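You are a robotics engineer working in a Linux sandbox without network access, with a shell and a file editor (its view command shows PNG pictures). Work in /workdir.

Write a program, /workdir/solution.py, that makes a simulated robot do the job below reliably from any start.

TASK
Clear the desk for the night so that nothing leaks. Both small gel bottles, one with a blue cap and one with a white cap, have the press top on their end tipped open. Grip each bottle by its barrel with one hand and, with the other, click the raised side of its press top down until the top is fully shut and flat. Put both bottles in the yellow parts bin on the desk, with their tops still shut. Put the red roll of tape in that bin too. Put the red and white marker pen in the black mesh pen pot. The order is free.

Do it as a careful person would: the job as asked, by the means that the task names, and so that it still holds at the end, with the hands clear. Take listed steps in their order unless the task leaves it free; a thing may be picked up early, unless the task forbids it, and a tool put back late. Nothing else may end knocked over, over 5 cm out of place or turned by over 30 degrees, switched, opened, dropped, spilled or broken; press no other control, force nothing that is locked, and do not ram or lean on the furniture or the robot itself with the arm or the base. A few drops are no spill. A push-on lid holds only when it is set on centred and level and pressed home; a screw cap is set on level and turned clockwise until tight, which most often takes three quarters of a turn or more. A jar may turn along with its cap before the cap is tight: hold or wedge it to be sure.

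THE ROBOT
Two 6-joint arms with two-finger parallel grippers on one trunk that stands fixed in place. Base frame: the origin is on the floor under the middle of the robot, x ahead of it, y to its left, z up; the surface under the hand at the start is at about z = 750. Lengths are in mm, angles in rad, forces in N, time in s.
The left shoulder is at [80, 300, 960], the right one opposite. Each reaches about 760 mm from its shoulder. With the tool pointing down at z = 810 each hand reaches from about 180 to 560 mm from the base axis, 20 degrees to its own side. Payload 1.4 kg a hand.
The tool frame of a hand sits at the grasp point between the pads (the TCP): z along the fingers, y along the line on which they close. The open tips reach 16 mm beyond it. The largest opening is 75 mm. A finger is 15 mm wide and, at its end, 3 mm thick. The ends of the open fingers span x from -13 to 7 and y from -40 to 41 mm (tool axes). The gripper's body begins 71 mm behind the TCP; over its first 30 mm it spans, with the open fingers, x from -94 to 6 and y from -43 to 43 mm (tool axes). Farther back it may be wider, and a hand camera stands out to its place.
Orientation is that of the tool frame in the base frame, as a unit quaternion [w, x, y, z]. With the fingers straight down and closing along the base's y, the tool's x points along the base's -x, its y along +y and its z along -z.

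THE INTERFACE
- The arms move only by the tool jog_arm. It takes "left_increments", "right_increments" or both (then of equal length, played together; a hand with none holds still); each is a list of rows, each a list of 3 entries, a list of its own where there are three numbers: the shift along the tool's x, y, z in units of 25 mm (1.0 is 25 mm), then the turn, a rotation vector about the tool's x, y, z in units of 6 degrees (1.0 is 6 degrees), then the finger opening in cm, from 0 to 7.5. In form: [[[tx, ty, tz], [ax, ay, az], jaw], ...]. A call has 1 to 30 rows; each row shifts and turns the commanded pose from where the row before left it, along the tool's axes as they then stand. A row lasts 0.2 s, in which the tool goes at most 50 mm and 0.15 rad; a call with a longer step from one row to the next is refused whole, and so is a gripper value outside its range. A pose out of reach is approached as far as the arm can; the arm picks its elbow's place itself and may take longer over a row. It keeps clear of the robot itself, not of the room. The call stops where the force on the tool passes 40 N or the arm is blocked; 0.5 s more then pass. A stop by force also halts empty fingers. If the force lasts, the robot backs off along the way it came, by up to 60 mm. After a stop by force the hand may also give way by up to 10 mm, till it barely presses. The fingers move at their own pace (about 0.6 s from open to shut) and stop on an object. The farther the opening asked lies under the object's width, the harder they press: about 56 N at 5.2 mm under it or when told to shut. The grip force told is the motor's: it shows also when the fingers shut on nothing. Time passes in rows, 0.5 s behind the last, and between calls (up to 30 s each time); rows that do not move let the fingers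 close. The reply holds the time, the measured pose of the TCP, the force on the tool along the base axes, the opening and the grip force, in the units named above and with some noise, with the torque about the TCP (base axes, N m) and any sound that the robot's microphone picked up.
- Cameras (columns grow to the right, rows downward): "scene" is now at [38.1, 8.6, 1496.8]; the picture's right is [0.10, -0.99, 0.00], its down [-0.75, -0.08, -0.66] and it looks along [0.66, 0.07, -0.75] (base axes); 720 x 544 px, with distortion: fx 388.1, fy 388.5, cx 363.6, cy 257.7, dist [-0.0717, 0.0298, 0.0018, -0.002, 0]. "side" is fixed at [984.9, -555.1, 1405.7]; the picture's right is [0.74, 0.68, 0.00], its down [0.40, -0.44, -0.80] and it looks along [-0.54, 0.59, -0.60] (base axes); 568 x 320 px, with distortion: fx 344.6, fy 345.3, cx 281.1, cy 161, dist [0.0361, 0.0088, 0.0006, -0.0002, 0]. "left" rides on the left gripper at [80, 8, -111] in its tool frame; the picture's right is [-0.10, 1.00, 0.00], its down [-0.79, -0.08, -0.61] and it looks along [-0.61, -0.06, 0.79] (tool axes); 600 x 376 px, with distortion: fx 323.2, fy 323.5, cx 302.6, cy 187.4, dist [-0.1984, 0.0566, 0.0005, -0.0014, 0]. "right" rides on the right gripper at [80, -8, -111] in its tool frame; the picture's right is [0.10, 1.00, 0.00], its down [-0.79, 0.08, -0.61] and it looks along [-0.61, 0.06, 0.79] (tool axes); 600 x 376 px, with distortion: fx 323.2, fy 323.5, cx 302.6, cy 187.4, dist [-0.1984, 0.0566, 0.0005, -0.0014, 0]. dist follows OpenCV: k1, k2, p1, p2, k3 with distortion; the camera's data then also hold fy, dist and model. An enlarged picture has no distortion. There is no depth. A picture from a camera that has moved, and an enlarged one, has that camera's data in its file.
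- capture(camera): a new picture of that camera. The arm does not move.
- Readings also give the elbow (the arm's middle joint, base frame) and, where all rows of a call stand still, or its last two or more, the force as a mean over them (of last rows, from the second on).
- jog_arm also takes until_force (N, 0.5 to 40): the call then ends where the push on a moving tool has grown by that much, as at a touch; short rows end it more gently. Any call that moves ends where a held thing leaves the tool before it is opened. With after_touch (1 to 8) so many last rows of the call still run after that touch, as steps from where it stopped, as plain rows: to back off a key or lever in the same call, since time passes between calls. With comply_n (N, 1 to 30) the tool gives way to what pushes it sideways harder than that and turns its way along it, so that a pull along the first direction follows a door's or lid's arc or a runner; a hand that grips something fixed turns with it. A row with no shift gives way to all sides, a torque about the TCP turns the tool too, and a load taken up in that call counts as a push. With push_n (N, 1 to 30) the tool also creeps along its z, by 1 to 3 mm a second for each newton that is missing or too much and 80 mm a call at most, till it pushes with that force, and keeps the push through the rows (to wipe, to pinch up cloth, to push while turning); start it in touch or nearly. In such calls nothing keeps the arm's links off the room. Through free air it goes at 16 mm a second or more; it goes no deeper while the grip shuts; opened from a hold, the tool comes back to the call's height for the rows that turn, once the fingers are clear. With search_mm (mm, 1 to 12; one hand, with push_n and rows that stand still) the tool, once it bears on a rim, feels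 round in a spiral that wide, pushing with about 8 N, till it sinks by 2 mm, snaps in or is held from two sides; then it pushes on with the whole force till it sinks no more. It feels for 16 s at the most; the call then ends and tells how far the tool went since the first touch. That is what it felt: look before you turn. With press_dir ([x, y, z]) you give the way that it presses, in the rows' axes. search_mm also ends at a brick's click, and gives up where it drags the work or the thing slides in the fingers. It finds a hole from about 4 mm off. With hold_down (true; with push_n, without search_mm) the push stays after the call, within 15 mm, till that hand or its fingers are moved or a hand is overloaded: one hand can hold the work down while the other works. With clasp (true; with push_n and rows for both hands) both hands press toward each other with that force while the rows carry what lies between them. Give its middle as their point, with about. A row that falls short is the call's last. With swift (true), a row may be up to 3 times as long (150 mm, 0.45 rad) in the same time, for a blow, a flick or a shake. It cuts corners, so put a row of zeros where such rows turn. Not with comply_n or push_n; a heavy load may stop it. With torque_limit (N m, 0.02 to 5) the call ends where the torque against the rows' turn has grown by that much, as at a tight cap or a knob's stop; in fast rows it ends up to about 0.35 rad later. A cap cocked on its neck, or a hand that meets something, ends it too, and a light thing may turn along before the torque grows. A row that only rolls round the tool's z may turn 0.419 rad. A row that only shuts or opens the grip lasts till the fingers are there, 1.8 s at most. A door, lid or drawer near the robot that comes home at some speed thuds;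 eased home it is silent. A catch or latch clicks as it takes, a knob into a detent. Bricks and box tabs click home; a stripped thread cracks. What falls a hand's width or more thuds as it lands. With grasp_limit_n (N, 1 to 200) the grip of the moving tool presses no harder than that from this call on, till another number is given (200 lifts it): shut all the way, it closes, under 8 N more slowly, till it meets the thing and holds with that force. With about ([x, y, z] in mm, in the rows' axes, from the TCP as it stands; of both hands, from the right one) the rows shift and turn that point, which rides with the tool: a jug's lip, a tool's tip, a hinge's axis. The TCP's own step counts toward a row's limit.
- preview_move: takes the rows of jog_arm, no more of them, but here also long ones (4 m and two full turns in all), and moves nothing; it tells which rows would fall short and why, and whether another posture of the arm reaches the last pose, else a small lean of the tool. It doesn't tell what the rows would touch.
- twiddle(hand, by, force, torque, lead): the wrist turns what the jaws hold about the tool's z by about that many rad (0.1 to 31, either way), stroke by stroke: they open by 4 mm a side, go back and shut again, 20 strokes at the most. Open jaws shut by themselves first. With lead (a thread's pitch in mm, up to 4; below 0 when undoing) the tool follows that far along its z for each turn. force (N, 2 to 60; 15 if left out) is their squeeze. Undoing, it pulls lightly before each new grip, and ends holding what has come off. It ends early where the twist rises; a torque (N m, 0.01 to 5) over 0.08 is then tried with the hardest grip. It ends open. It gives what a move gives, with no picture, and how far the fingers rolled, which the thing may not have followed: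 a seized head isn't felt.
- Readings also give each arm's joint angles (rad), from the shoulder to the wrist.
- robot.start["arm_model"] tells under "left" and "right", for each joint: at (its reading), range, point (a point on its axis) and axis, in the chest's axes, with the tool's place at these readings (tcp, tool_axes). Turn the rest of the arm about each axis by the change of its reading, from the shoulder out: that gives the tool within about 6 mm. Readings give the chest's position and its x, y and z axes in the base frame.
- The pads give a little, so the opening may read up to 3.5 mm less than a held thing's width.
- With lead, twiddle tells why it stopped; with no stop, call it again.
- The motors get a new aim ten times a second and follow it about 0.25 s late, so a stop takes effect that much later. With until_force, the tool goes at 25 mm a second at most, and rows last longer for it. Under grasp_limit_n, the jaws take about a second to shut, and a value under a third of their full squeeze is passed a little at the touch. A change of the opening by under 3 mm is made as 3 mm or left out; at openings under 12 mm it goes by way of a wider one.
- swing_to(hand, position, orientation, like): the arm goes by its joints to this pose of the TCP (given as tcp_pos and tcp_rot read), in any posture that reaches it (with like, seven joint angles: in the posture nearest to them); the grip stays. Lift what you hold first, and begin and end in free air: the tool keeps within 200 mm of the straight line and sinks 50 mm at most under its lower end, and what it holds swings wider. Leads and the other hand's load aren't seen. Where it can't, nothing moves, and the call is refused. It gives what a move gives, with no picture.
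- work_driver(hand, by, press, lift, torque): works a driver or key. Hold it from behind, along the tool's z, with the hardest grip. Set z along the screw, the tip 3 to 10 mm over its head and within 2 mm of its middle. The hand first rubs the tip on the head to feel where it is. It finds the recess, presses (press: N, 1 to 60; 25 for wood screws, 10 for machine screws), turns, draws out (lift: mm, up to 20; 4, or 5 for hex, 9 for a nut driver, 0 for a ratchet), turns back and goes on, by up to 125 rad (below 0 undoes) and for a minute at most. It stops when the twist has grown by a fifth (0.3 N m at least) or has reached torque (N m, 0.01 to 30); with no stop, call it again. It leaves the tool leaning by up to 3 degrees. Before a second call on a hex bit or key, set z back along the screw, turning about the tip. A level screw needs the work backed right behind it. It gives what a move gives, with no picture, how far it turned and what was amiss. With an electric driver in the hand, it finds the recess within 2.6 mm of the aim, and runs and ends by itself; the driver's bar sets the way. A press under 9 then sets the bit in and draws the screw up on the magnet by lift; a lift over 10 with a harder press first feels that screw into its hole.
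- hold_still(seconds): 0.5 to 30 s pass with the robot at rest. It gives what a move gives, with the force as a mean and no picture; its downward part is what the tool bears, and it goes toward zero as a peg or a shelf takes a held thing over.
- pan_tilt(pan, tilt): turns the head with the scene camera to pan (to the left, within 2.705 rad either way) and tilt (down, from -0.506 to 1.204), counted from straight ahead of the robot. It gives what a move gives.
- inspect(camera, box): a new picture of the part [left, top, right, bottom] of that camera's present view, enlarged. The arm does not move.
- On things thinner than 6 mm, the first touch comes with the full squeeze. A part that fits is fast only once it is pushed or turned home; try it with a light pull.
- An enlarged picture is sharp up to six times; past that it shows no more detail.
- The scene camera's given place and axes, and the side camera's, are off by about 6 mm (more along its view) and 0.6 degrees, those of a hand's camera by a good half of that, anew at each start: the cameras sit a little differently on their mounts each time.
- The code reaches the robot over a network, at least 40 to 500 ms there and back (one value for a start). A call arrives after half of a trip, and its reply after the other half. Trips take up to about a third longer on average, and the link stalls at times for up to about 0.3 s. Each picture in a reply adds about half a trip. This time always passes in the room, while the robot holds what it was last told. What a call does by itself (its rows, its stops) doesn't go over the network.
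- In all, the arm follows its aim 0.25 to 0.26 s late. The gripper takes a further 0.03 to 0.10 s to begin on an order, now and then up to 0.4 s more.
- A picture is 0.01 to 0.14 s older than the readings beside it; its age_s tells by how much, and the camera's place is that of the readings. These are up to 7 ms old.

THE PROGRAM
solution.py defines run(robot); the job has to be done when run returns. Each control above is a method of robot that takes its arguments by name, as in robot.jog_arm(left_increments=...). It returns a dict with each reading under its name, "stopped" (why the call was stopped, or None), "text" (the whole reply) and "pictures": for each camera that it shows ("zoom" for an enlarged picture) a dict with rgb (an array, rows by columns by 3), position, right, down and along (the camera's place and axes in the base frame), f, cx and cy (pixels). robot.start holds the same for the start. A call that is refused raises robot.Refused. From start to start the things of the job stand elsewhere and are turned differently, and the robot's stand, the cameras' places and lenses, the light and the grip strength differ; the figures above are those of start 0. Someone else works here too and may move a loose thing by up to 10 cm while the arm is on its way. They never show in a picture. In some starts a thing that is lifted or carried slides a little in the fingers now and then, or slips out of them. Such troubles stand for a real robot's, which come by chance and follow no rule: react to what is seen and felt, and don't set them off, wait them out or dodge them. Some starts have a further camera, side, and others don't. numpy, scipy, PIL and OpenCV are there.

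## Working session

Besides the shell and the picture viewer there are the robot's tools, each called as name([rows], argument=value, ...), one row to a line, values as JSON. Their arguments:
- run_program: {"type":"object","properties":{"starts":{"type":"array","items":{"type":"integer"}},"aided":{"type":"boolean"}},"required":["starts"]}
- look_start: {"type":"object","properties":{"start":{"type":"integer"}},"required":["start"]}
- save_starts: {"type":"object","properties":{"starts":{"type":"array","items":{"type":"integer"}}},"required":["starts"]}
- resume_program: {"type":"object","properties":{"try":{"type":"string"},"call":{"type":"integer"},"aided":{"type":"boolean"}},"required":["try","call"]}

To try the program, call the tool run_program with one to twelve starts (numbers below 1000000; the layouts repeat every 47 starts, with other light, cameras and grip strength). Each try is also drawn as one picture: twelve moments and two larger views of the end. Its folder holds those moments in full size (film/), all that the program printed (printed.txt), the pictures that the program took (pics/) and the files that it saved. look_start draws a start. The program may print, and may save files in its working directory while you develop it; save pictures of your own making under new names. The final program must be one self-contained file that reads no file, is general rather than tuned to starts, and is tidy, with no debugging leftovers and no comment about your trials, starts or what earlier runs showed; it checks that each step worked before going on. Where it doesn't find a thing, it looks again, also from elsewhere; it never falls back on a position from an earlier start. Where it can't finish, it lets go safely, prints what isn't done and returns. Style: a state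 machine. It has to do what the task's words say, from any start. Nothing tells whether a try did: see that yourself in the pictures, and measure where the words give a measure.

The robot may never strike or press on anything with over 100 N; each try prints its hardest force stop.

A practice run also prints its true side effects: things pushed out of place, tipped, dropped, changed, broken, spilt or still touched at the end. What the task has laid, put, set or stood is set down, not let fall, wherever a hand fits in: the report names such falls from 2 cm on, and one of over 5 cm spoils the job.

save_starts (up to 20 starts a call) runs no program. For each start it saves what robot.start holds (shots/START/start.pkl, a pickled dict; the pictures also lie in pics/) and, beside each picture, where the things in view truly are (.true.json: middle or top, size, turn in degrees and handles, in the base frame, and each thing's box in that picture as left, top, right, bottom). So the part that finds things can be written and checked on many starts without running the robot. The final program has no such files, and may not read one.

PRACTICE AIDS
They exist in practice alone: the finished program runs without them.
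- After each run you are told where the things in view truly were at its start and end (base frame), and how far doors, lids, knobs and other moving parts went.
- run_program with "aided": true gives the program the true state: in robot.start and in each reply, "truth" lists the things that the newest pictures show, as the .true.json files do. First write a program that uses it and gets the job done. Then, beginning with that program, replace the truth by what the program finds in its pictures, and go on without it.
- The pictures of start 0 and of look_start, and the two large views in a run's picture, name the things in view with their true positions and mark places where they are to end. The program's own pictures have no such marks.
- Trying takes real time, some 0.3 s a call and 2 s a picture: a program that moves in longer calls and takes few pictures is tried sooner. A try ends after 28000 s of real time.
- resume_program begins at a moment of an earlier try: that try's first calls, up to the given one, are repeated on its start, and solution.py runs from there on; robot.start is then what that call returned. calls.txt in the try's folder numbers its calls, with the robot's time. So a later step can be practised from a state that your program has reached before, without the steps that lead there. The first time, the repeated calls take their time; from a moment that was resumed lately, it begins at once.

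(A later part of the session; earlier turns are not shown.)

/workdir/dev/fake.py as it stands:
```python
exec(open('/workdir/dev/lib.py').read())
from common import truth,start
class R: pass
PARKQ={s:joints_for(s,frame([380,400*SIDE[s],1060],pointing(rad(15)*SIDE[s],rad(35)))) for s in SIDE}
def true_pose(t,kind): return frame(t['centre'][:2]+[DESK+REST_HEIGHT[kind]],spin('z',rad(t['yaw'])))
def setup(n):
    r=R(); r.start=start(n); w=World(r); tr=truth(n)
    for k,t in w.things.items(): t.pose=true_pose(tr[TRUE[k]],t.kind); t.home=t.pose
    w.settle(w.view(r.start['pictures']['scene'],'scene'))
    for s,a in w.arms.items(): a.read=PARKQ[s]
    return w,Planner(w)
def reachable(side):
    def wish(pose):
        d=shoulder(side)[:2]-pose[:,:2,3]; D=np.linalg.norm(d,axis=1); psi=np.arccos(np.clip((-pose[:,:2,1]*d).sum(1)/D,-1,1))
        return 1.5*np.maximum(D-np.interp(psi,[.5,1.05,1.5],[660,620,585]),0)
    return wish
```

```bash
cd /workdir && cat src/f_plan.py
```

```text
# ----------------------------------------------------------------- planning

IMPOSSIBLE = 1000.0
APPROACH = 55.0
PRESS_LEVERS = (8.5, 12.0, 5.5)

# A way to hold a thing: the opening before the grip and after it, the squeeze, and the width while it is held.
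Hold = namedtuple("Hold", "name open free squeeze least most")
BY_CAP = Hold("cap", 48.0, 38.0, 20.0, 19.0, 27.0)
BY_FACES = Hold("barrel", 50.0, 50.0, 12.0, 20.0, 31.0)
BY_FLANKS = Hold("flanks", 60.0, 52.0, 20.0, 31.0, 42.0)
BY_WALL = Hold("wall", 40.0, 35.0, 25.0, 10.0, 19.0)
ACROSS = Hold("across", 75.0, 75.0, 20.0, 55.0, 66.0)
BY_SHAFT = Hold("shaft", 42.0, 36.0, 25.0, 13.0, 22.0)
BY_RIM = {"bin": Hold("rim", 44.0, 30.0, 50.0, 0.8, 16.0), "pot": Hold("rim", 30.0, 20.0, 20.0, 0.5, 9.0)}

# A pick and place: the tool at and before the grip, at and above the release, and the thing at rest.
Move = namedtuple("Move", "arm thing hold cost take before spot put above rest")
# A slide over the desk: the tool at and before the pinch, and the tool and the container on the way.
Slide = namedtuple("Slide", "arm thing hold cost take before hand track")
# A place to shut a bottle: the holding tool at and before the grip, the bottle's pose, the pressing tool's axes.
Station = namedtuple("Station", "arm thing hold cost take before stand turn")


def holds_for(thing):
    if thing.held:
        return [thing.hold]
    return {"bottle": [BY_CAP, BY_FLANKS][:1 + abs(thing.tip)], "tape": [BY_WALL, ACROSS], "marker": [BY_SHAFT]}[thing.kind]


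def park_pose(arm):
    return frame([380, 400 * SIDE[arm.side], 1060], pointing(0.26 * SIDE[arm.side], 0.61))


def barrier(lack, slope):
    """No cost while nothing is lacking, else prohibitive and growing."""
    return np.where(lack > 0, IMPOSSIBLE + slope * lack, 0.0)


def staged(cheap, dear, most=350):
    """Add a slow cost to the best candidates of a quick one; the rest count as impossible."""
    chosen = np.argsort(cheap)[:most]
    chosen = chosen[cheap[chosen] < IMPOSSIBLE]
    total = cheap + 4 * IMPOSSIBLE
    if len(chosen):
        total[chosen] = cheap[chosen] + dear(chosen)
    return total


def way_out(pose, upward, length, count):
    """Poses on a straight line away from tool poses, between backward (0) and upward (1)."""
    way = unit(upward[:, None] * UP - (1 - upward[:, None]) * pose[:, :3, 2])
    along = np.linspace(0, 1, count)[:, None] * (way * np.reshape(length(way), (-1, 1)))[:, None]
    return shifted(pose[:, None], along)


def lowest(pose, balls):
    return (pose[..., 2, :3] @ balls[:, :3].T - balls[:, 3]).min(-1) + pose[..., 2, 3]


def rim_of(container):
    return DESK + 2 * REST_HEIGHT[container.kind] if container else DESK


def refined(q):
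    """Sequences of postures (..., steps, 6) with a further posture in each gap."""
    twice = np.repeat(q, 2, -2)
    return (twice[..., 1:, :] + twice[..., :-1, :]) / 2


def tilt_of(pose):
    return np.arccos(np.clip(pose[..., 2, 2], -1, 1))


class Planner:
    """Finds poses and paths that keep the joints in range and the arms off everything."""

    def __init__(self, world):
        self.world = world
        self.rng = np.random.default_rng(0)
        self.found = defaultdict(list)

    def search_again(self, task, cost, bounds, *effort):
        """A search that also tries what was found for the same kind of task before."""
        x, price = search(cost, bounds, self.rng, *effort, hints=self.found[task][-12:])
        self.found[task].append(x[0])
        return x, price

    @staticmethod
    def joint_cost(arm, q):
        """Cost of sequences of postures (..., steps, 6) for coming near a joint's end."""
        room = arm.room(q).min(-1)
        return barrier(-room, 500) + 120 * np.maximum(0.2 - room, 0)

    def gaps(self, balls, skip=(), near=(), other=None, hollow=()):
        """Clearances of ball sets (..., n, 4): desk, trunk, the other arm if given, things, clutter.

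        Things that are near by intent need less room; containers count as solid unless they are named as hollow.
        """
        shape, flat = balls.shape[:-1], balls.reshape(-1, 4)
        low = np.flatnonzero(flat[:, 2] - flat[:, 3] < DESK + 170)
        some = flat[low]
        bottom = some[:, 2] - some[:, 3]

        def least(chosen, distance):
            full = np.full(len(flat), ROOMY)
            full[chosen] = np.minimum(distance, ROOMY)
            return full.reshape(shape).min(-1)

        gaps = [least(low, 2 * (bottom - DESK) + 12), least(slice(None), trunk_gap(flat))]
        if other:
            theirs = other.balls(other.q, other.width)
            close = np.flatnonzero(((flat[:, :3] > theirs[:, :3].min(0) - 130)
                                    & (flat[:, :3] < theirs[:, :3].max(0) + 130)).all(1))
            between = (cdist(flat[close, :3], theirs[:, :3]) - theirs[:, 3]).min(1) - flat[close, 3]
            gaps.append(least(close, between - 14))
        for thing in self.world.standing():
            if thing not in skip:
                distance = distance_to((PRISMS if thing in hollow else SOLIDS)[thing.kind], thing.pose, some)
                gaps.append(least(low, distance + 6 * (thing in near)))
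        gaps.append(least(low, np.maximum(self.world.clutter[map_cells(some)] - some[:, 3],
                                          bottom - DESK - CLUTTER_HEIGHT)))
        return np.stack(gaps, -1)

    @staticmethod
    def crowding(gaps, need=6.0):
        """Cost of clearances (..., steps, obstacles); clutter is only guessed, so it forbids nothing."""
        tight = ((ROOMY - np.maximum(gaps, 0)) / 6) ** 2
        return (barrier(need - gaps[..., :-1].min((-1, -2)), 10) + tight.max(-2).sum(-1) + tight.mean(-2).sum(-1)
                + 8 * np.clip(5 - gaps[..., -1].min(-1), 0, 25))

    @staticmethod
    def body(arm, q, jaw, thing=None, grip=None):
        """Balls of an arm and of the thing that it holds, whose pose in the tool frame is grip."""
        if thing is None:
            return arm.balls(q, jaw)
        held = arm.pose_at(q) @ (thing.grip if grip is None else grip)
        return np.concatenate([arm.balls(q, jaw), moved_balls(held, BALLS[thing.kind])], -2)

    # ---- free paths

    def path(self, arm, goal):
        """A joint path to the goal posture through two points on the way."""
        start, load, jaw = arm.q, arm.load, max(arm.width, arm.jaw)
        travel = np.linalg.norm(np.diff(arm.balls(np.linspace(start, goal, 6), jaw)[..., :3], axis=0), axis=-1)
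        count = int(np.clip(travel.sum(0).max() / 75, 2, 12))

        def postures(x):
            corners = np.linspace(start, goal, 4) + np.pad(x.reshape(-1, 2, 6), ((0, 0), (1, 1), (0, 0)))
            part = np.arange(1, count + 1)[:, None] / count
            return (corners[:, :-1, None] + np.diff(corners, axis=1)[:, :, None] * part).reshape(len(x), -1, 6)

        def cost(x):
            q = postures(x)
            ends = min(arm.room(np.array([start, goal])).min(), 0)
            cheap = barrier(ends - 0.005 - arm.room(q).min(-1), 500) + 6 * (x * x).sum(1) ** 0.5
            if load and load.kind == "bottle":
                tilts = tilt_of(arm.pose_at(q) @ load.grip)
                cheap += 150 * np.maximum(tilts.max(1) - np.maximum(tilts[:, 0], tilts[:, -1]) - 0.2, 0)

            def dear(i):
                gaps = self.gaps(self.body(arm, q[i], jaw, load), other=arm.other)
                return self.crowding(np.minimum(gaps + relief, ROOMY), 8.0) + 3 * np.mean(
                    ((ROOMY - np.minimum(gaps, ROOMY)) / 6) ** 2, 1).sum(-1)
            return staged(cheap, dear, 60)

        end_gaps = self.gaps(self.body(arm, np.array([start, goal]), jaw, load), other=arm.other)
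        steps = np.arange(1, 3 * count + 1)[:, None]
        relief = np.maximum(np.maximum(ROOMY - end_gaps[0], 0) * 0.5 ** (steps - 1),
                            np.maximum(ROOMY - end_gaps[1], 0) * 0.5 ** (3 * count - steps))
        best = np.zeros((1, 12))
        price = cost(best)[0]
        spread = np.tile([0.25, 0.55, 0.55, 0.55, 0.35, 0.4], 2)
        for scale in (0.5, 1.0, 1.5):
            if price < (12 if scale == 0.5 else 150):
                break
            x, new_price = search(cost, np.outer(spread * scale, [-1, 1]), self.rng, 120, 5, 3)
            if new_price < price:
                best, price = x, new_price
        if price >= IMPOSSIBLE:
            raise Trouble(f"no free path for the {arm.side} arm")
        return postures(best)[0]

    def escape(self, arm):
        """A pose a short, straight way up and away from whatever a hand is near."""
        def poses(x):
            way = unit(np.c_[x[:, :2], np.ones(len(x))])
            return shifted(arm.pose, way[:, None] * np.linspace(10, 60, 6)[:, None])

        def cost(x):
            q = arm.joints_for(poses(x))
            gaps = self.gaps(self.body(arm, q, arm.width, arm.load), other=arm.other, hollow=self.world.standing())
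            return ((np.maximum(15 - gaps[..., :-1], 0) ** 2).sum((1, 2)) + 5 * (x * x).sum(1)
                    + barrier(-0.03 - arm.room(q).min(1), 500))
        return poses(search(cost, [(-1.5, 1.5)] * 2, self.rng, 150, 2, 3)[0])[0, -1]

    def aside(self, arm):
        """A posture high at the arm's own side, in which its load leans about as it does now."""
        def postures(x):
            turn = spin("z", x[:, 3]) @ arm.pose[:3, :3] @ spin("y", x[:, 4])
            return arm.joints_for(frame(park_pose(arm)[:3, 3] + x[:, :3], turn))[:, None]

        def cost(x):
            q = postures(x)
            cheap = self.joint_cost(arm, q) + np.linalg.norm(x * [1, 1, 1, 60, 400], axis=1) / 10
            return staged(cheap, lambda i: self.crowding(self.gaps(self.body(arm, q[i], arm.width, arm.load))), 100)

        bounds = [(-60, 160), (-90, 90), (-120, 20), (-3.3, 3.3), (-0.7, 0.7)]
        return postures(search(cost, bounds, self.rng, 3000, 4)[0])[0, 0]

    def fits(self, move):
        """Whether a held thing can be taken straight from above to the release pose of a corrected move."""
        arm, way = move.arm, move.above[:3, 3] - move.put[:3, 3]
        q = arm.joints_for(shifted(move.put, np.linspace(0, 1, 9)[:, None] * way))
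        gaps = self.gaps(self.body(arm, q, move.hold.free, move.thing), hollow=[move.spot.container])
        return arm.room(q).min() > -0.025 and gaps[:, :-1].min() > 3

    # ---- grips

    @staticmethod
    def grips(thing, hold, x):
        """Tool poses that grip a thing, and their cost, from four numbers between -1 and 1."""
        a, b, c, d = x.T
        if thing.kind == "tape":
            pitch = 0.38 + 0.38 * b
            turn = pointing(3.3 * a, pitch)
            rim = thing.pose[:3, 3] + 9.5 * UP + 23.5 * (hold is BY_WALL) * np.sign(c)[:, None] * turn[:, :, 1]
            at_rim = np.c_[np.interp(pitch, [0, 0.35, 0.75], [-4.9, -2.4, -1.0]), 0 * pitch,
                           np.interp(pitch, [0, 0.35], [2.0, 4.5])]
            pose = frame(rim - (turn @ at_rim[..., None])[..., 0], turn)
            cost = 12 * pitch ** 2 + 40 * (hold is ACROSS)
        elif thing.kind == "bottle" and not thing.tip:
            pitch = 0.4 + 0.95 * b
            height = 35 + 16 * np.cos(pitch) + 7 * np.abs(np.sin(pitch))
            pose, cost = thing.pose @ frame(height[:, None] * UP, pointing(3.3 * a, pitch)), 6 * pitch ** 2
        else:
            if thing.kind == "marker":
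                axis = thing.pose[:3, 0] * np.where(d > 0, 1, -1)[:, None]
                along = 16 + 32 * np.abs(d)
                pitch, cost = 0.3 + 0.7 * b, 0.3 * np.abs(along - 36)
            else:
                axis = thing.pose[:3, 2] * np.ones((len(x), 1))
                along = 45 + 0 * d if hold is BY_CAP else -8 + 20 * d
                pitch, cost = 1.0 * b, 0 * d
            lean = 0.2 * a
            heading = np.arctan2(-axis[:, 1], -axis[:, 0])
            turn = spin("z", heading) @ spin("x", lean) @ pointing(0 * a, pitch, np.pi * (c > 0))
            pose = frame(thing.pose[:3, 3] + axis * along[:, None] - turn @ [0, 0, 6.0], turn)
            cost = cost + 10 * pitch ** 2 + 900 * lean ** 2
        fingers = hand_balls("left", hold.open)[:30]
        rise = np.maximum(DESK + 1 - lowest(pose, fingers), 0)
        return shifted(pose, rise[:, None] * UP), cost + barrier(rise - 6, 10)

    def move(self, arm, thing, hold, spot, effort=1, ignore=()):
        """Plan to take a thing, unless it is held already, to a spot."""
        shape = BALLS[thing.kind]
        reach = rim_of(thing.inside) + 25 - thing.pose[2, 3] if thing.inside else APPROACH

        def build(x):
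            if thing.held:
                take, cost = np.repeat((thing.pose @ inverse(thing.grip))[None], len(x), 0), 0.0
            else:
                take, cost = self.grips(thing, hold, x[:, :4])
            grip = inverse(take) @ thing.pose
            rest, rest_cost = spot.poses(thing, x[:, 6:], grip)
            depth = np.maximum(rim_of(spot.container) + 14 - lowest(rest, shape), 35)
            come = way_out(take, 0.6 * x[:, 4], lambda way: reach / np.maximum(way[:, 2], 0.65 if thing.inside else 1), 4)
            leave = way_out(rest @ inverse(grip), x[:, 5], lambda way: depth / np.maximum(way[:, 2], 0.65), 9)
            return come, leave, grip, rest, cost + rest_cost

        def cost(x):
            come, leave, grip, _, cheap = build(x)
            q_come = arm.joints_for(np.concatenate([come, shifted(come[:, :1], 30 * UP)], 1))
            q_leave = arm.joints_for(leave)
            cheap = cheap + self.joint_cost(arm, q_leave) + (0 if thing.held else self.joint_cost(arm, q_come))
            cheap += barrier(rim_of(spot.container) + 10 - lowest(leave[:, -1] @ grip, shape), 10)

            def dear(i):
                leaving = self.body(arm, q_leave[i], hold.free, thing, grip[i, None])
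                total = self.crowding(self.gaps(leaving, [thing], hollow=[spot.container]))
                total += barrier(4 - self.gaps(leaving[:, -1], [thing])[:, :-1].min(1), 10)
                if not thing.held:
                    total += self.crowding(self.gaps(arm.balls(q_come[i, :4], hold.open), ignore, [thing], None, [thing.inside]))
                    as_read = arm_balls(arm.side, q_come[i, 0] - arm.offsets, hold.open)
                    total += barrier(2 - trunk_gap(as_read.reshape(-1, 4)).reshape(len(i), -1).min(1), 10)
                return total
            return staged(cheap, dear)

        bounds = [(-1, 1)] * 4 + [(0, 1), (0.2, 1)] + spot.bounds(thing)
        x, price = self.search_again((arm, hold, type(spot)), cost, bounds, 12000 * effort, 6 + 2 * effort, 10 * effort)
        come, leave, _, rest, _ = build(x)
        return Move(arm, thing, hold, price, come[0, 0], come[0, -1], spot, leave[0, 0], leave[0, -1], rest[0])

    def slide(self, arm, thing, wish, ignore=()):
        """Plan to pinch the rim of a container and slide it to where wish(poses) is least.

        A wall that is pinched askew swings into line with the fingers as they close.
        """
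        hold, part = BY_RIM[thing.kind], np.linspace(0, 1, 7)[:, None]
        skip = [thing, *ignore, *(other for other in self.world.standing() if other.inside is thing)]

        def build(x):
            if thing.kind == "bin":
                back = np.abs(x[:, 0]) < 0.33
                rim = np.where(back[:, None], np.c_[42 * x[:, 1], 111 + 0 * back],
                               np.c_[71 * np.sign(x[:, 0]), 88 * x[:, 1]])
                heading = np.where(back, 0, np.pi / 2) + np.pi * (x[:, 2] > 0)
                askew = np.sign(x[:, 11]) * np.maximum(np.abs(x[:, 11]) - 0.4, 0) * ~back
                cost = 12.0 * back + 150 * np.abs(askew)
            else:
                rim = 39 * np.c_[np.cos(3.3 * x[:, 0]), np.sin(3.3 * x[:, 0])]
                heading, askew, cost = 3.3 * x[:, 0] + np.pi / 2 + np.pi * (x[:, 2] > 0), 0 * x[:, 0], 0.0
            height = REST_HEIGHT[thing.kind] - x[:, 12] + 16 * np.cos(x[:, 3]) + 7 * np.sin(x[:, 3])
            pinch = frame(np.c_[rim, height], pointing(heading, x[:, 3]))
            take = thing.pose @ frame(pinch[:, :3, 3], pointing(heading + askew, x[:, 3]))
            lined_up = take @ inverse(pinch)
            start = np.c_[lined_up[:, :2, 3], askew + yaw_of(thing.pose)]
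            end = x[:, 5:8] + [*thing.pose[:2, 3], yaw_of(thing.pose)]
            steps = start[:, None] + (end - start)[:, None] * part + 4 * part * (1 - part) * x[:, None, 8:11]
            track = resting(thing.kind, steps[..., 2], steps)
            cost += (20 - x[:, 12]) ** 2 + np.linalg.norm(np.diff(steps * [1, 1, 90], axis=1), axis=-1).sum(1) / 8
            return way_out(take, x[:, 4], lambda way: 45, 3), track, pinch, cost

        def cost(x):
            come, track, pinch, cheap = build(x)
            hand = track @ pinch[:, None]
            leave = shifted(hand[:, -1:], (come[:, -1, :3, 3] - come[:, 0, :3, 3])[:, None])
            q = arm.joints_for(np.concatenate([come, hand, leave], 1))
            cheap = cheap + self.joint_cost(arm, q) + wish(track[:, -1])

            def dear(i):
                total = self.crowding(self.gaps(arm.balls(q[i, :3], hold.open), ignore, [thing], hollow=[thing]))
                total += self.crowding(self.gaps(arm.balls(refined(q[i, 3:]), hold.open), skip))
                walls = refined(moved_balls(track[i], BALLS[thing.kind]).swapaxes(1, 2)).swapaxes(1, 2)
                total += self.crowding((self.gaps(walls, skip) + relief)[..., 1:])
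                return total + self.world.off_desk(thing.kind, track[i]).max(1)
            return staged(cheap, dear, 200)

        relief = np.maximum(8 - self.gaps(moved_balls(thing.pose, BALLS[thing.kind]), skip), 0)
        bounds = [(-1, 1)] * 3 + [(0.2, 1.3), (0.4, 1), (-260, 260), (-260, 260), (-1.2, 1.2),
                                  (-70, 70), (-70, 70), (-0.4, 0.4), (-1.1, 1.1), (13, 21)]
        x, price = self.search_again((arm, thing), cost, bounds, 40000, 12)
        come, track, pinch, _ = build(x)
        return Slide(arm, thing, hold, price, come[0, 0], come[0, -1], track[0] @ pinch[0], track[0])

    def viewpoint(self, arm, target, wish):
        """Plan a posture high over the things from which the hand's camera sees a point."""
        def build(x):
            axes = pointing(x[:, 0], np.pi / 2 - x[:, 1], x[:, 2])
            camera = frame(target - axes[:, :, 2] * x[:, 3:4], axes @ spin("x", -x[:, 4]))
            return camera, arm.joints_for(camera @ inverse(arm.mount))

        def cost(x):
            camera, q = build(x)
            cheap = self.joint_cost(arm, q[:, None]) + wish(camera, q) + x[:, 3] / 12

            def dear(i):
                balls = arm.balls(q[i, None], WIDEST_JAW)
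                low = (balls[:, 0, :, 2] - balls[:, 0, :, 3]).min(1)
                return self.crowding(self.gaps(balls, other=arm.other), 25.0) + barrier(DESK + 150 - low, 5)
            return staged(cheap, dear, 200)

        x, price = search(cost, [(-3.3, 3.3), (0.5, 1.45), (-3.3, 3.3), (260, 460), (0.05, 0.3)], self.rng, 8000, 5)
        if price >= IMPOSSIBLE:
            raise Trouble(f"the {arm.side} hand has no way to look there")
        return build(x)[1][0]

    def station(self, holder, bottle, wish=None):
        """Plan a barrel grip and a press, where the bottle stands or, given a wish, on a new place.

        The long edge of the shut fingertips is laid across the raised rim of the top, its outer end a little lower.
        """
        presser = holder.other

        def build(x):
            stand = resting("bottle", x[:, 9], x[:, 7:10]) if wish else np.repeat(bottle.pose[None], len(x), 0)
            take = stand @ frame(x[:, 2:3] * UP, pointing(np.pi * (x[:, 0] > 0), x[:, 1], np.pi))
            outward = np.sign(x[:, 3] + 1e-9)
            turn = (spin("z", yaw_of(stand) + outward * np.pi / 2 + x[:, 4]) @ spin("y", outward * x[:, 10])
                    @ spin("x", np.pi + outward * np.where(x[:, 0] > 0, -x[:, 5], x[:, 5])))
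            return stand, way_out(take, 0.5 * x[:, 6], lambda way: APPROACH, 3), self.press_pose(stand, turn)

        def cost(x):
            stand, come, press = build(x)
            q_hold = holder.joints_for(come)
            q_press = presser.joints_for(shifted(press[:, None], np.outer([-8, 10, 45], UP)))
            cheap = self.joint_cost(holder, q_hold) + self.joint_cost(presser, q_press)
            cheap += 60 * x[:, 4] ** 2 + 30 * (x[:, 5] - 0.6) ** 2 + 900 * (x[:, 10] - 0.08) ** 2
            cheap += 0.1 * np.maximum(distance_from(shoulder(presser.side), stand) - 430, 0)
            cheap += sum(70 * (arm is holder) * (distance_from(place, stand) < 50) for arm, place in bottle.failed_at)
            if wish:
                cheap += wish(stand) + self.world.off_desk("bottle", stand)

            def dear(i):
                pressing = presser.balls(q_press[i], 0)
                total = self.crowding(self.gaps(holder.balls(q_hold[i], BY_FACES.open), [bottle]))
                total += self.crowding(self.gaps(pressing, [bottle]))
                total += self.crowding(self.gaps(moved_balls(stand[i, None], BALLS["bottle"]), [bottle])[..., 1:], 12.0)
                lack = (np.array([14, 24, 24]) - gap_between(pressing, holder.balls(q_hold[i, :1], 25))).max(1)
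                aim = q_press[i, 0] - presser.offsets + PRESS_FORCE * presser.bend(q_press[i, 0])
                held = arm_balls(holder.side, q_hold[i, 0] - holder.offsets, 25)
                total += 4 * np.maximum(14 - gap_between(arm_balls(presser.side, aim, 0), held), 0)
                return total + barrier(lack, 10) + 3 * np.maximum(lack + 12, 0)
            return staged(cheap, dear, 200)

        bounds = [(-1, 1), (0.65, 1.0), (0, 17), (-1, 1), (-0.5, 0.5), (0.6, 1.1), (0, 1),
                  (300, 640), (-230, 260), (-3.3, 3.3), (0.0, 0.22)]
        x, price = self.search_again(holder, cost, bounds, 60000 if wish else 6000, 9)
        stand, come, press = build(x)
        return Station(holder, bottle, BY_FACES, price, come[0, 0], come[0, -1], stand[0], press[0, :3, :3])

    @staticmethod
    def press_pose(stand, turn, lever=PRESS_LEVERS[0]):
        """The tool pose in which the end of the lower finger touches a top that lies flat."""
        tip = turn[..., 0] * 0.5 - turn[..., 1] * 3.5 * np.sign(turn[..., 2:, 1]) + turn[..., 2] * 14
        return frame(carry(stand, np.array([[0, lever, CAP_TOP]]))[..., 0, :] - tip, turn)


class InBin:
    """Anywhere on the floor of the bin; flat things may be let go aslant, no higher than most_fall."""

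    def __init__(self, container, most_fall):
        self.container, self.most_fall = container, most_fall

    def bounds(self, thing):
        return [(-50, 50), (-95, 95), (-3.3, 3.3), (-0.7, 0.7), (-0.7, 0.7), (0, self.most_fall), (-1, 1)]

    def poses(self, thing, x, grip):
        tip = thing.tip * (x[:, 6] > 0)
        flat = (tip != 0) | (thing.kind == "tape")
        rest = resting(thing.kind, x[:, 2], carry(self.container.pose, x[:, :3] * [1, 1, 0]), tip, CONTAINER_FLOOR)
        pose = frame(rest[:, :3, 3], spin("x", x[:, 3] * flat) @ spin("y", x[:, 4] * flat) @ rest[:, :3, :3])
        fall = (CONTAINER_FLOOR + x[:, 5] - lowest(pose, BALLS[thing.kind])) * flat
        return shifted(pose, fall[:, None] * UP), 4 * fall + barrier(fall - self.most_fall - 0.5, 10)


class InPot:
    """Standing on the floor of the pot, with the end far from the fingers down."""

    def __init__(self, container):
        self.container = container

    def bounds(self, thing):
        return [(-14, 14), (-14, 14), (-3.3, 3.3), (-0.3, 0.3), (-0.3, 0.3)]

    def poses(self, thing, x, grip):
        up_end = np.sign(inverse(grip)[:, 0, 3])
        turn = spin("x", x[:, 3]) @ spin("y", x[:, 4]) @ spin("z", x[:, 2]) @ spin("y", -up_end * np.pi / 2)
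        pose = frame(self.container.pose[:3, 3] + np.c_[x[:, :2], 0 * x[:, 0]], turn)
        pose[:, 2, 3] += CONTAINER_FLOOR + 2 - lowest(pose, BALLS[thing.kind])
        return pose, 60 * (x[:, 3] ** 2 + x[:, 4] ** 2)


class OnDesk:
    """Resting on a free part of the desk; wish(poses) prices the places."""

    def __init__(self, world, wish, around=(480, 50, 0, 0), spread=(260, 330, 3.3, 1)):
        self.world, self.wish, self.container = world, wish, None
        self.around, self.spread = np.array(around, float), np.array(spread, float)

    def bounds(self, thing):
        return list(zip(self.around - self.spread, self.around + self.spread))

    def poses(self, thing, x, grip):
        tip = thing.tip * (x[:, 3] > 0)
        pose = resting(thing.kind, x[:, 2], x[:, :3], tip)
        return pose, self.wish(pose) + self.world.off_desk(thing.kind, pose) + 150 * np.abs(tip)
```

```bash
cd /workdir && cat dev/sub.py dev/hook.py dev/dry.py dev/lg.sh && grep -A28 '^17\|start 17\|== 17' dev/dry3.txt | head -50
```

```text
def sub(f,*pairs):
    s=open('/workdir/src/'+f).read()
    for a,b in zip(pairs[::2],pairs[1::2]):
        if isinstance(a,tuple): i=s.index(a[0]); a=s[i:s.index(a[1],i+1) if a[1] else None]
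        assert s.count(a)==1,(f,a,s.count(a))
        s=s.replace(a,b)
    open('/workdir/src/'+f,'w').write(s)


# ======== dev hook (never part of the final program)
import pickle as _pk, time as _tm, traceback as _tb
_TRUE={'blue bottle':'hand gel bottle','white bottle':'nearly empty gel bottle','tape':'insulating tape','marker':'marker pen','pot':'pen pot','bin':'parts bin'}
np.set_printoptions(precision=1,suppress=True,linewidth=220)
def _pack(rep):
    rep=dict(rep)
    if rep.get('pictures'): rep['pictures']={k:{**p,'rgb':None} for k,p in rep['pictures'].items()}
    return rep
class _Rec:
    def __init__(s,robot):
        s._r=robot; s.start=robot.start; s.Refused=robot.Refused; s.truth={}; s.clock=0; s.n=0; s.pics=0
        s.f=None if type(robot).__name__=='Replay' else open('rec.pkl','wb'); s.note('start',{},robot.start)
    def note(s,name,kw,rep):
        if isinstance(rep,dict):
            t=rep.get('truth') or {}
            s.truth.update(t if isinstance(t,dict) else {x['name']:x for x in t}); s.clock=rep.get('clock',s.clock); s.pics+=bool(rep.get('pictures'))
            if 'heard' in rep.get('text',''): print('      [%d] %s'%(s.n,rep['text'][rep['text'].index('heard'):][:40].split('\n')[0]))
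            if rep.get('stopped'): print('      [%d] stopped: %s'%(s.n,rep['stopped']))
            rep=_pack(rep) if s.f else rep
        if s.f: _pk.dump((name,kw,rep),s.f); s.f.flush()
    def __getattr__(s,name):
        f=getattr(s._r,name)
        def call(**kw):
            s.n+=1
            try: rep=f(**kw)
            except s.Refused as e: print('      [%d] refused %s: %s'%(s.n,name,str(e)[:100])); s.note(name,kw,str(e)); raise
            s.note(name,kw,rep); return rep
        return call
def _errs(job):
    out=[]; tr=job.robot.truth
    for k,t in job.world.things.items():
        x=tr.get(_TRUE[k])
        if t.pose is None: out.append(k[:2]+':?')
        elif x and not t.held:
            d=t.pose[:3,3]-x['centre']; e='%s:%.0f,%.0f'%(k[:2],d[0],d[1])
            if t.tip: e+=',lying'
            if abs(d[2])>3: e+=',z%.0f'%d[2]
            if t.kind in('bottle','marker','bin') and not t.inside: e+='/%.0f'%np.degrees(wrap(yaw_of(t.pose)-np.radians(x['yaw'])))
            if t.kind=='bottle' and not t.shut: e+='(%.2f)'%t.certainty()
            out.append(e)
    return ' '.join(out)
def _wrap(name):
    f=getattr(Job,name)
    def g(self):
        n0,t0=self.robot.n,_tm.process_time()
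        try: return f(self)
        finally:
            p=self.plan; s=''
            if name=='choose':
                if p: s='%s %s %s cost %.0f at %s'%(type(p).__name__,p.arm.side+' '+p.hold.name,p.thing.name,p.cost,p.thing.pose[:2,3])+(' -> %s %s'%(type(p.spot).__name__,p.rest[:3,3]) if isinstance(p,Move) else ' -> %s'%p.track[-1][:2,3] if isinstance(p,Slide) else '')
            else: s=_errs(self)+(' w%.1f'%p.arm.width if p else '')
            print('[%d-%d t%.0f cpu%.0f] %s %s'%(n0,self.robot.n,self.robot.clock,_tm.process_time()-t0,name,s),flush=True)
    g.__name__=name; setattr(Job,name,g)
for _n in 'survey calibrate settle search read_labels choose review approach grip transport set_down slide press let_go recover finish confirm'.split():
    if hasattr(Job,_n): _wrap(_n)
_run=run
_log=[]
def print(*a,**k):
    line=' '.join(map(str,a)); _log.append(line)
    if _QUIET[0] and (line.startswith('[') or line.startswith('   ')): return
    __builtins__['print'](line) if isinstance(__builtins__,dict) else __builtins__.print(line)
_QUIET=[False]
def run(robot):
    rec=_Rec(robot); _QUIET[0]=bool(rec.f)
    try: _run(rec)
    except Exception: print(_tb.format_exc()); raise
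    finally:
        print('calls',rec.n,'pictures',rec.pics,'clock',rec.clock)
        if rec.f: open('log.txt','w').write('\n'.join(_log)+'\n')
# strategy dry run: plans are taken as done. V=1: trace the planner's calls
exec(open('/workdir/dev/fake.py').read())
if os.environ.get('V'):
    for name in ('move','slide','station'):
        def wr(f,name=name):
            def g(s,arm,thing,*a,**k):
                t=time.time(); p=f(s,arm,thing,*a,**k); ign=k.get('ignore',a[1] if name=='slide' and len(a)>1 else ())
                print('     %s %s %s %s ign %s: %.0f  %.1fs'%(name,arm.side,thing.name,type(a[1]).__name__ if name=='move' else '',[x.name[:2] for x in ign],p.cost,time.time()-t),flush=True); return p
            return g
        setattr(Planner,name,wr(getattr(Planner,name)))
for n in map(int,sys.argv[1:]):
    w,P=setup(n); S=Strategy(w,P); t0=time.time(); log=[]; dead=0
    while S.left_to_do() and len(log)<25:
        p=S.next_plan()
        if not p:
            log.append('DEAD'); dead+=1; S.most_fall=min(S.most_fall+12,38)
            if dead>2: break
            continue
        t=p.thing; tag=t.name[:2]+p.arm.side[0].upper()
        if isinstance(p,Station): t.shut=True; log.append('%s!%.0f'%(tag,p.cost))
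        elif isinstance(p,Slide): t.handled+=1; log.append('%s~%.0f(%.0f)'%(tag,p.cost,displacement(t.home,p.track[-1])[0])); w.put(t,p.track[-1],1,.1)
        else: t.handled+=1; w.set_down(t,p.rest,p.spot.container); log.append('%s%s%.0f'%(tag,('>' if t.inside else '.')+'a'*(p.hold is ACROSS),p.cost))
        if os.environ.get('V'): print(log[-1],t.pose[:2,3],flush=True)
    print(n,' '.join(log),S.left_to_do() or '','%.0fs'%(time.time()-t0),flush=True)
#!/bin/bash
# lg.sh run [filter]: short log
grep -v '\] choose $' /workdir/runs/$1/log.txt | sed -e 's/; the commanded pose is now the measured one//' -e 's/ cpu[0-9]*//' | cut -c1-${2:-130}
17 maL>116 biL~81(133) biR~111(165) taL>128 blR.149 blR!76 blR>28 whL.52 whR.102 whR!72 whL>47 DEAD DEAD DEAD ['put the bin back'] 95s
18 taR>92 whL!37 whR>36 blR.48 blR!25 blR>66 maR>25  28s
19 poL~28(82) biL~48(129) taL>67 whL.58 whR!24 whL>26 blR.83 blL!37 blL>59 biL~56(0) poL~23(0) maR.83 maL>31  157s
20 biL~27(116) taL>60 whL!38 whL>34 blR.66 blR!26 blR>51 biL~42(1) maR.86 maL>34  58s
21 biR~34(105) taL.97 taL>46 whL.45 whR!24 whL>21 blR.56 blR!24 blL>28 biR~40(2) maL>33  74s
22 taL.135 taL>76 whL.61 whL!34 whL>45 blR.76 blL!33 blL>61 maL>39  49s
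23 biL~111(121) taL>60 whL!33 whR>33 blR.80 blR!29 blL>64 biL~104(1) maR>33  40s
24 biR~53(119) taL.131 taR>79 whL.82 whL!35 whR>22 blR.70 blL!33 blR>39 biR~26(1) maR>30  70s
25 biL~24(128) taL>76 blL.33 blL.71 whL.75 whR!48 whL>20 blL!45 blL>46 biL~31(1) maL>35  52s
26 taL>89 whR.50 whR!28 whL>17 blR.70 blR!26 blL>27 maR>24  36s
27 taL>56 whL.76 whL!51 whL>34 blR.81 blR!54 blL>36 maR>25  41s
28 biL~38(109) taL>101 whL.77 whL!39 whL>16 blR.110 blR!66 blL>37 biL~47(1) maR>25  73s
29 taL>75 whR!47 whL>44 blR.73 blR!28 blL.130 blL>76 maL>32  37s
30 biL~37(155) taL>73 whL.115 whL!76 whL>15 blR.62 blL.103 blL!73 blL>58 biL~40(0) maL>33  69s
31 biL~10(53) taL>56 whL.45 whR!27 whL>21 blR.65 blR!27 blL>47 biL~21(1) maL>44  63s
32 biL~37(113) taL>78 blL.77 blR!48 blL>28 whR.65 whL!130 whL>28 biL~41(0) maL>35  64s
33 biL~123(221) taL>45 whL.75 whL!50 whL>30 blR.82 blR!44 blL>49 biL~137(1) maL>33  58s
34 taR>71 whL.55 whL!33 whR>51 blR.57 blR!35 blR>43 maR>26  42s
35 taR>64 whR.48 whR!26 whR>31 blR.89 blR!25 blL>36 maR>24  48s
36 taL>81 whR!67 whL>37 blR.74 blR!27 biL~10(58) blL>41 biL~14(0) maL>38  98s
37 taL.126 taR>60 whL.46 whL!28 whR>33 blR.59 blR!34 blR>62 maR>36  45s
38 biL~10(68) taL>79 whR.53 whR!24 whL>25 blR.60 blR!24 blL>33 biL~21(0) maR.81 maL>30  74s
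39 biL~65(138) taL>47 whL.64 whR!32 whL>19 blR.83 blL!37 blL>54 biL~100(0) maL>39  61s
40 taL>92 whR.50 whR!26 whL>25 blR.69 blR!26 blL>27 maL>33  40s
41 biL~187(200) taL>48 whL.66 whL!33 whL>33 blR.65 blR!24 blR>35 biL~156(1) maR>31  66s
42 biL~13(79) taL>65 whR.83 whR!54 whL>30 blR.99 blR!55 blL>46 biL~19(0) maL>35  70s
44 biL~19(110) taL>73 whL.70 blR!88 blL>31 whL!42 whL>34 biL~26(0) maR>80  65s
45 biL~49(95) taL>93 biL~50(0) whR.82 whL!52 whL>36 blR.93 blL!52 blL>55 biL~24(8) maL>36  111s
46 poL~30(89) biL~25(170) taL>85 whL.61 whR!37 whL>20 blR.88 blL!40 blL>41 biL~41(0) poL~27(0) maL>34  182s
```

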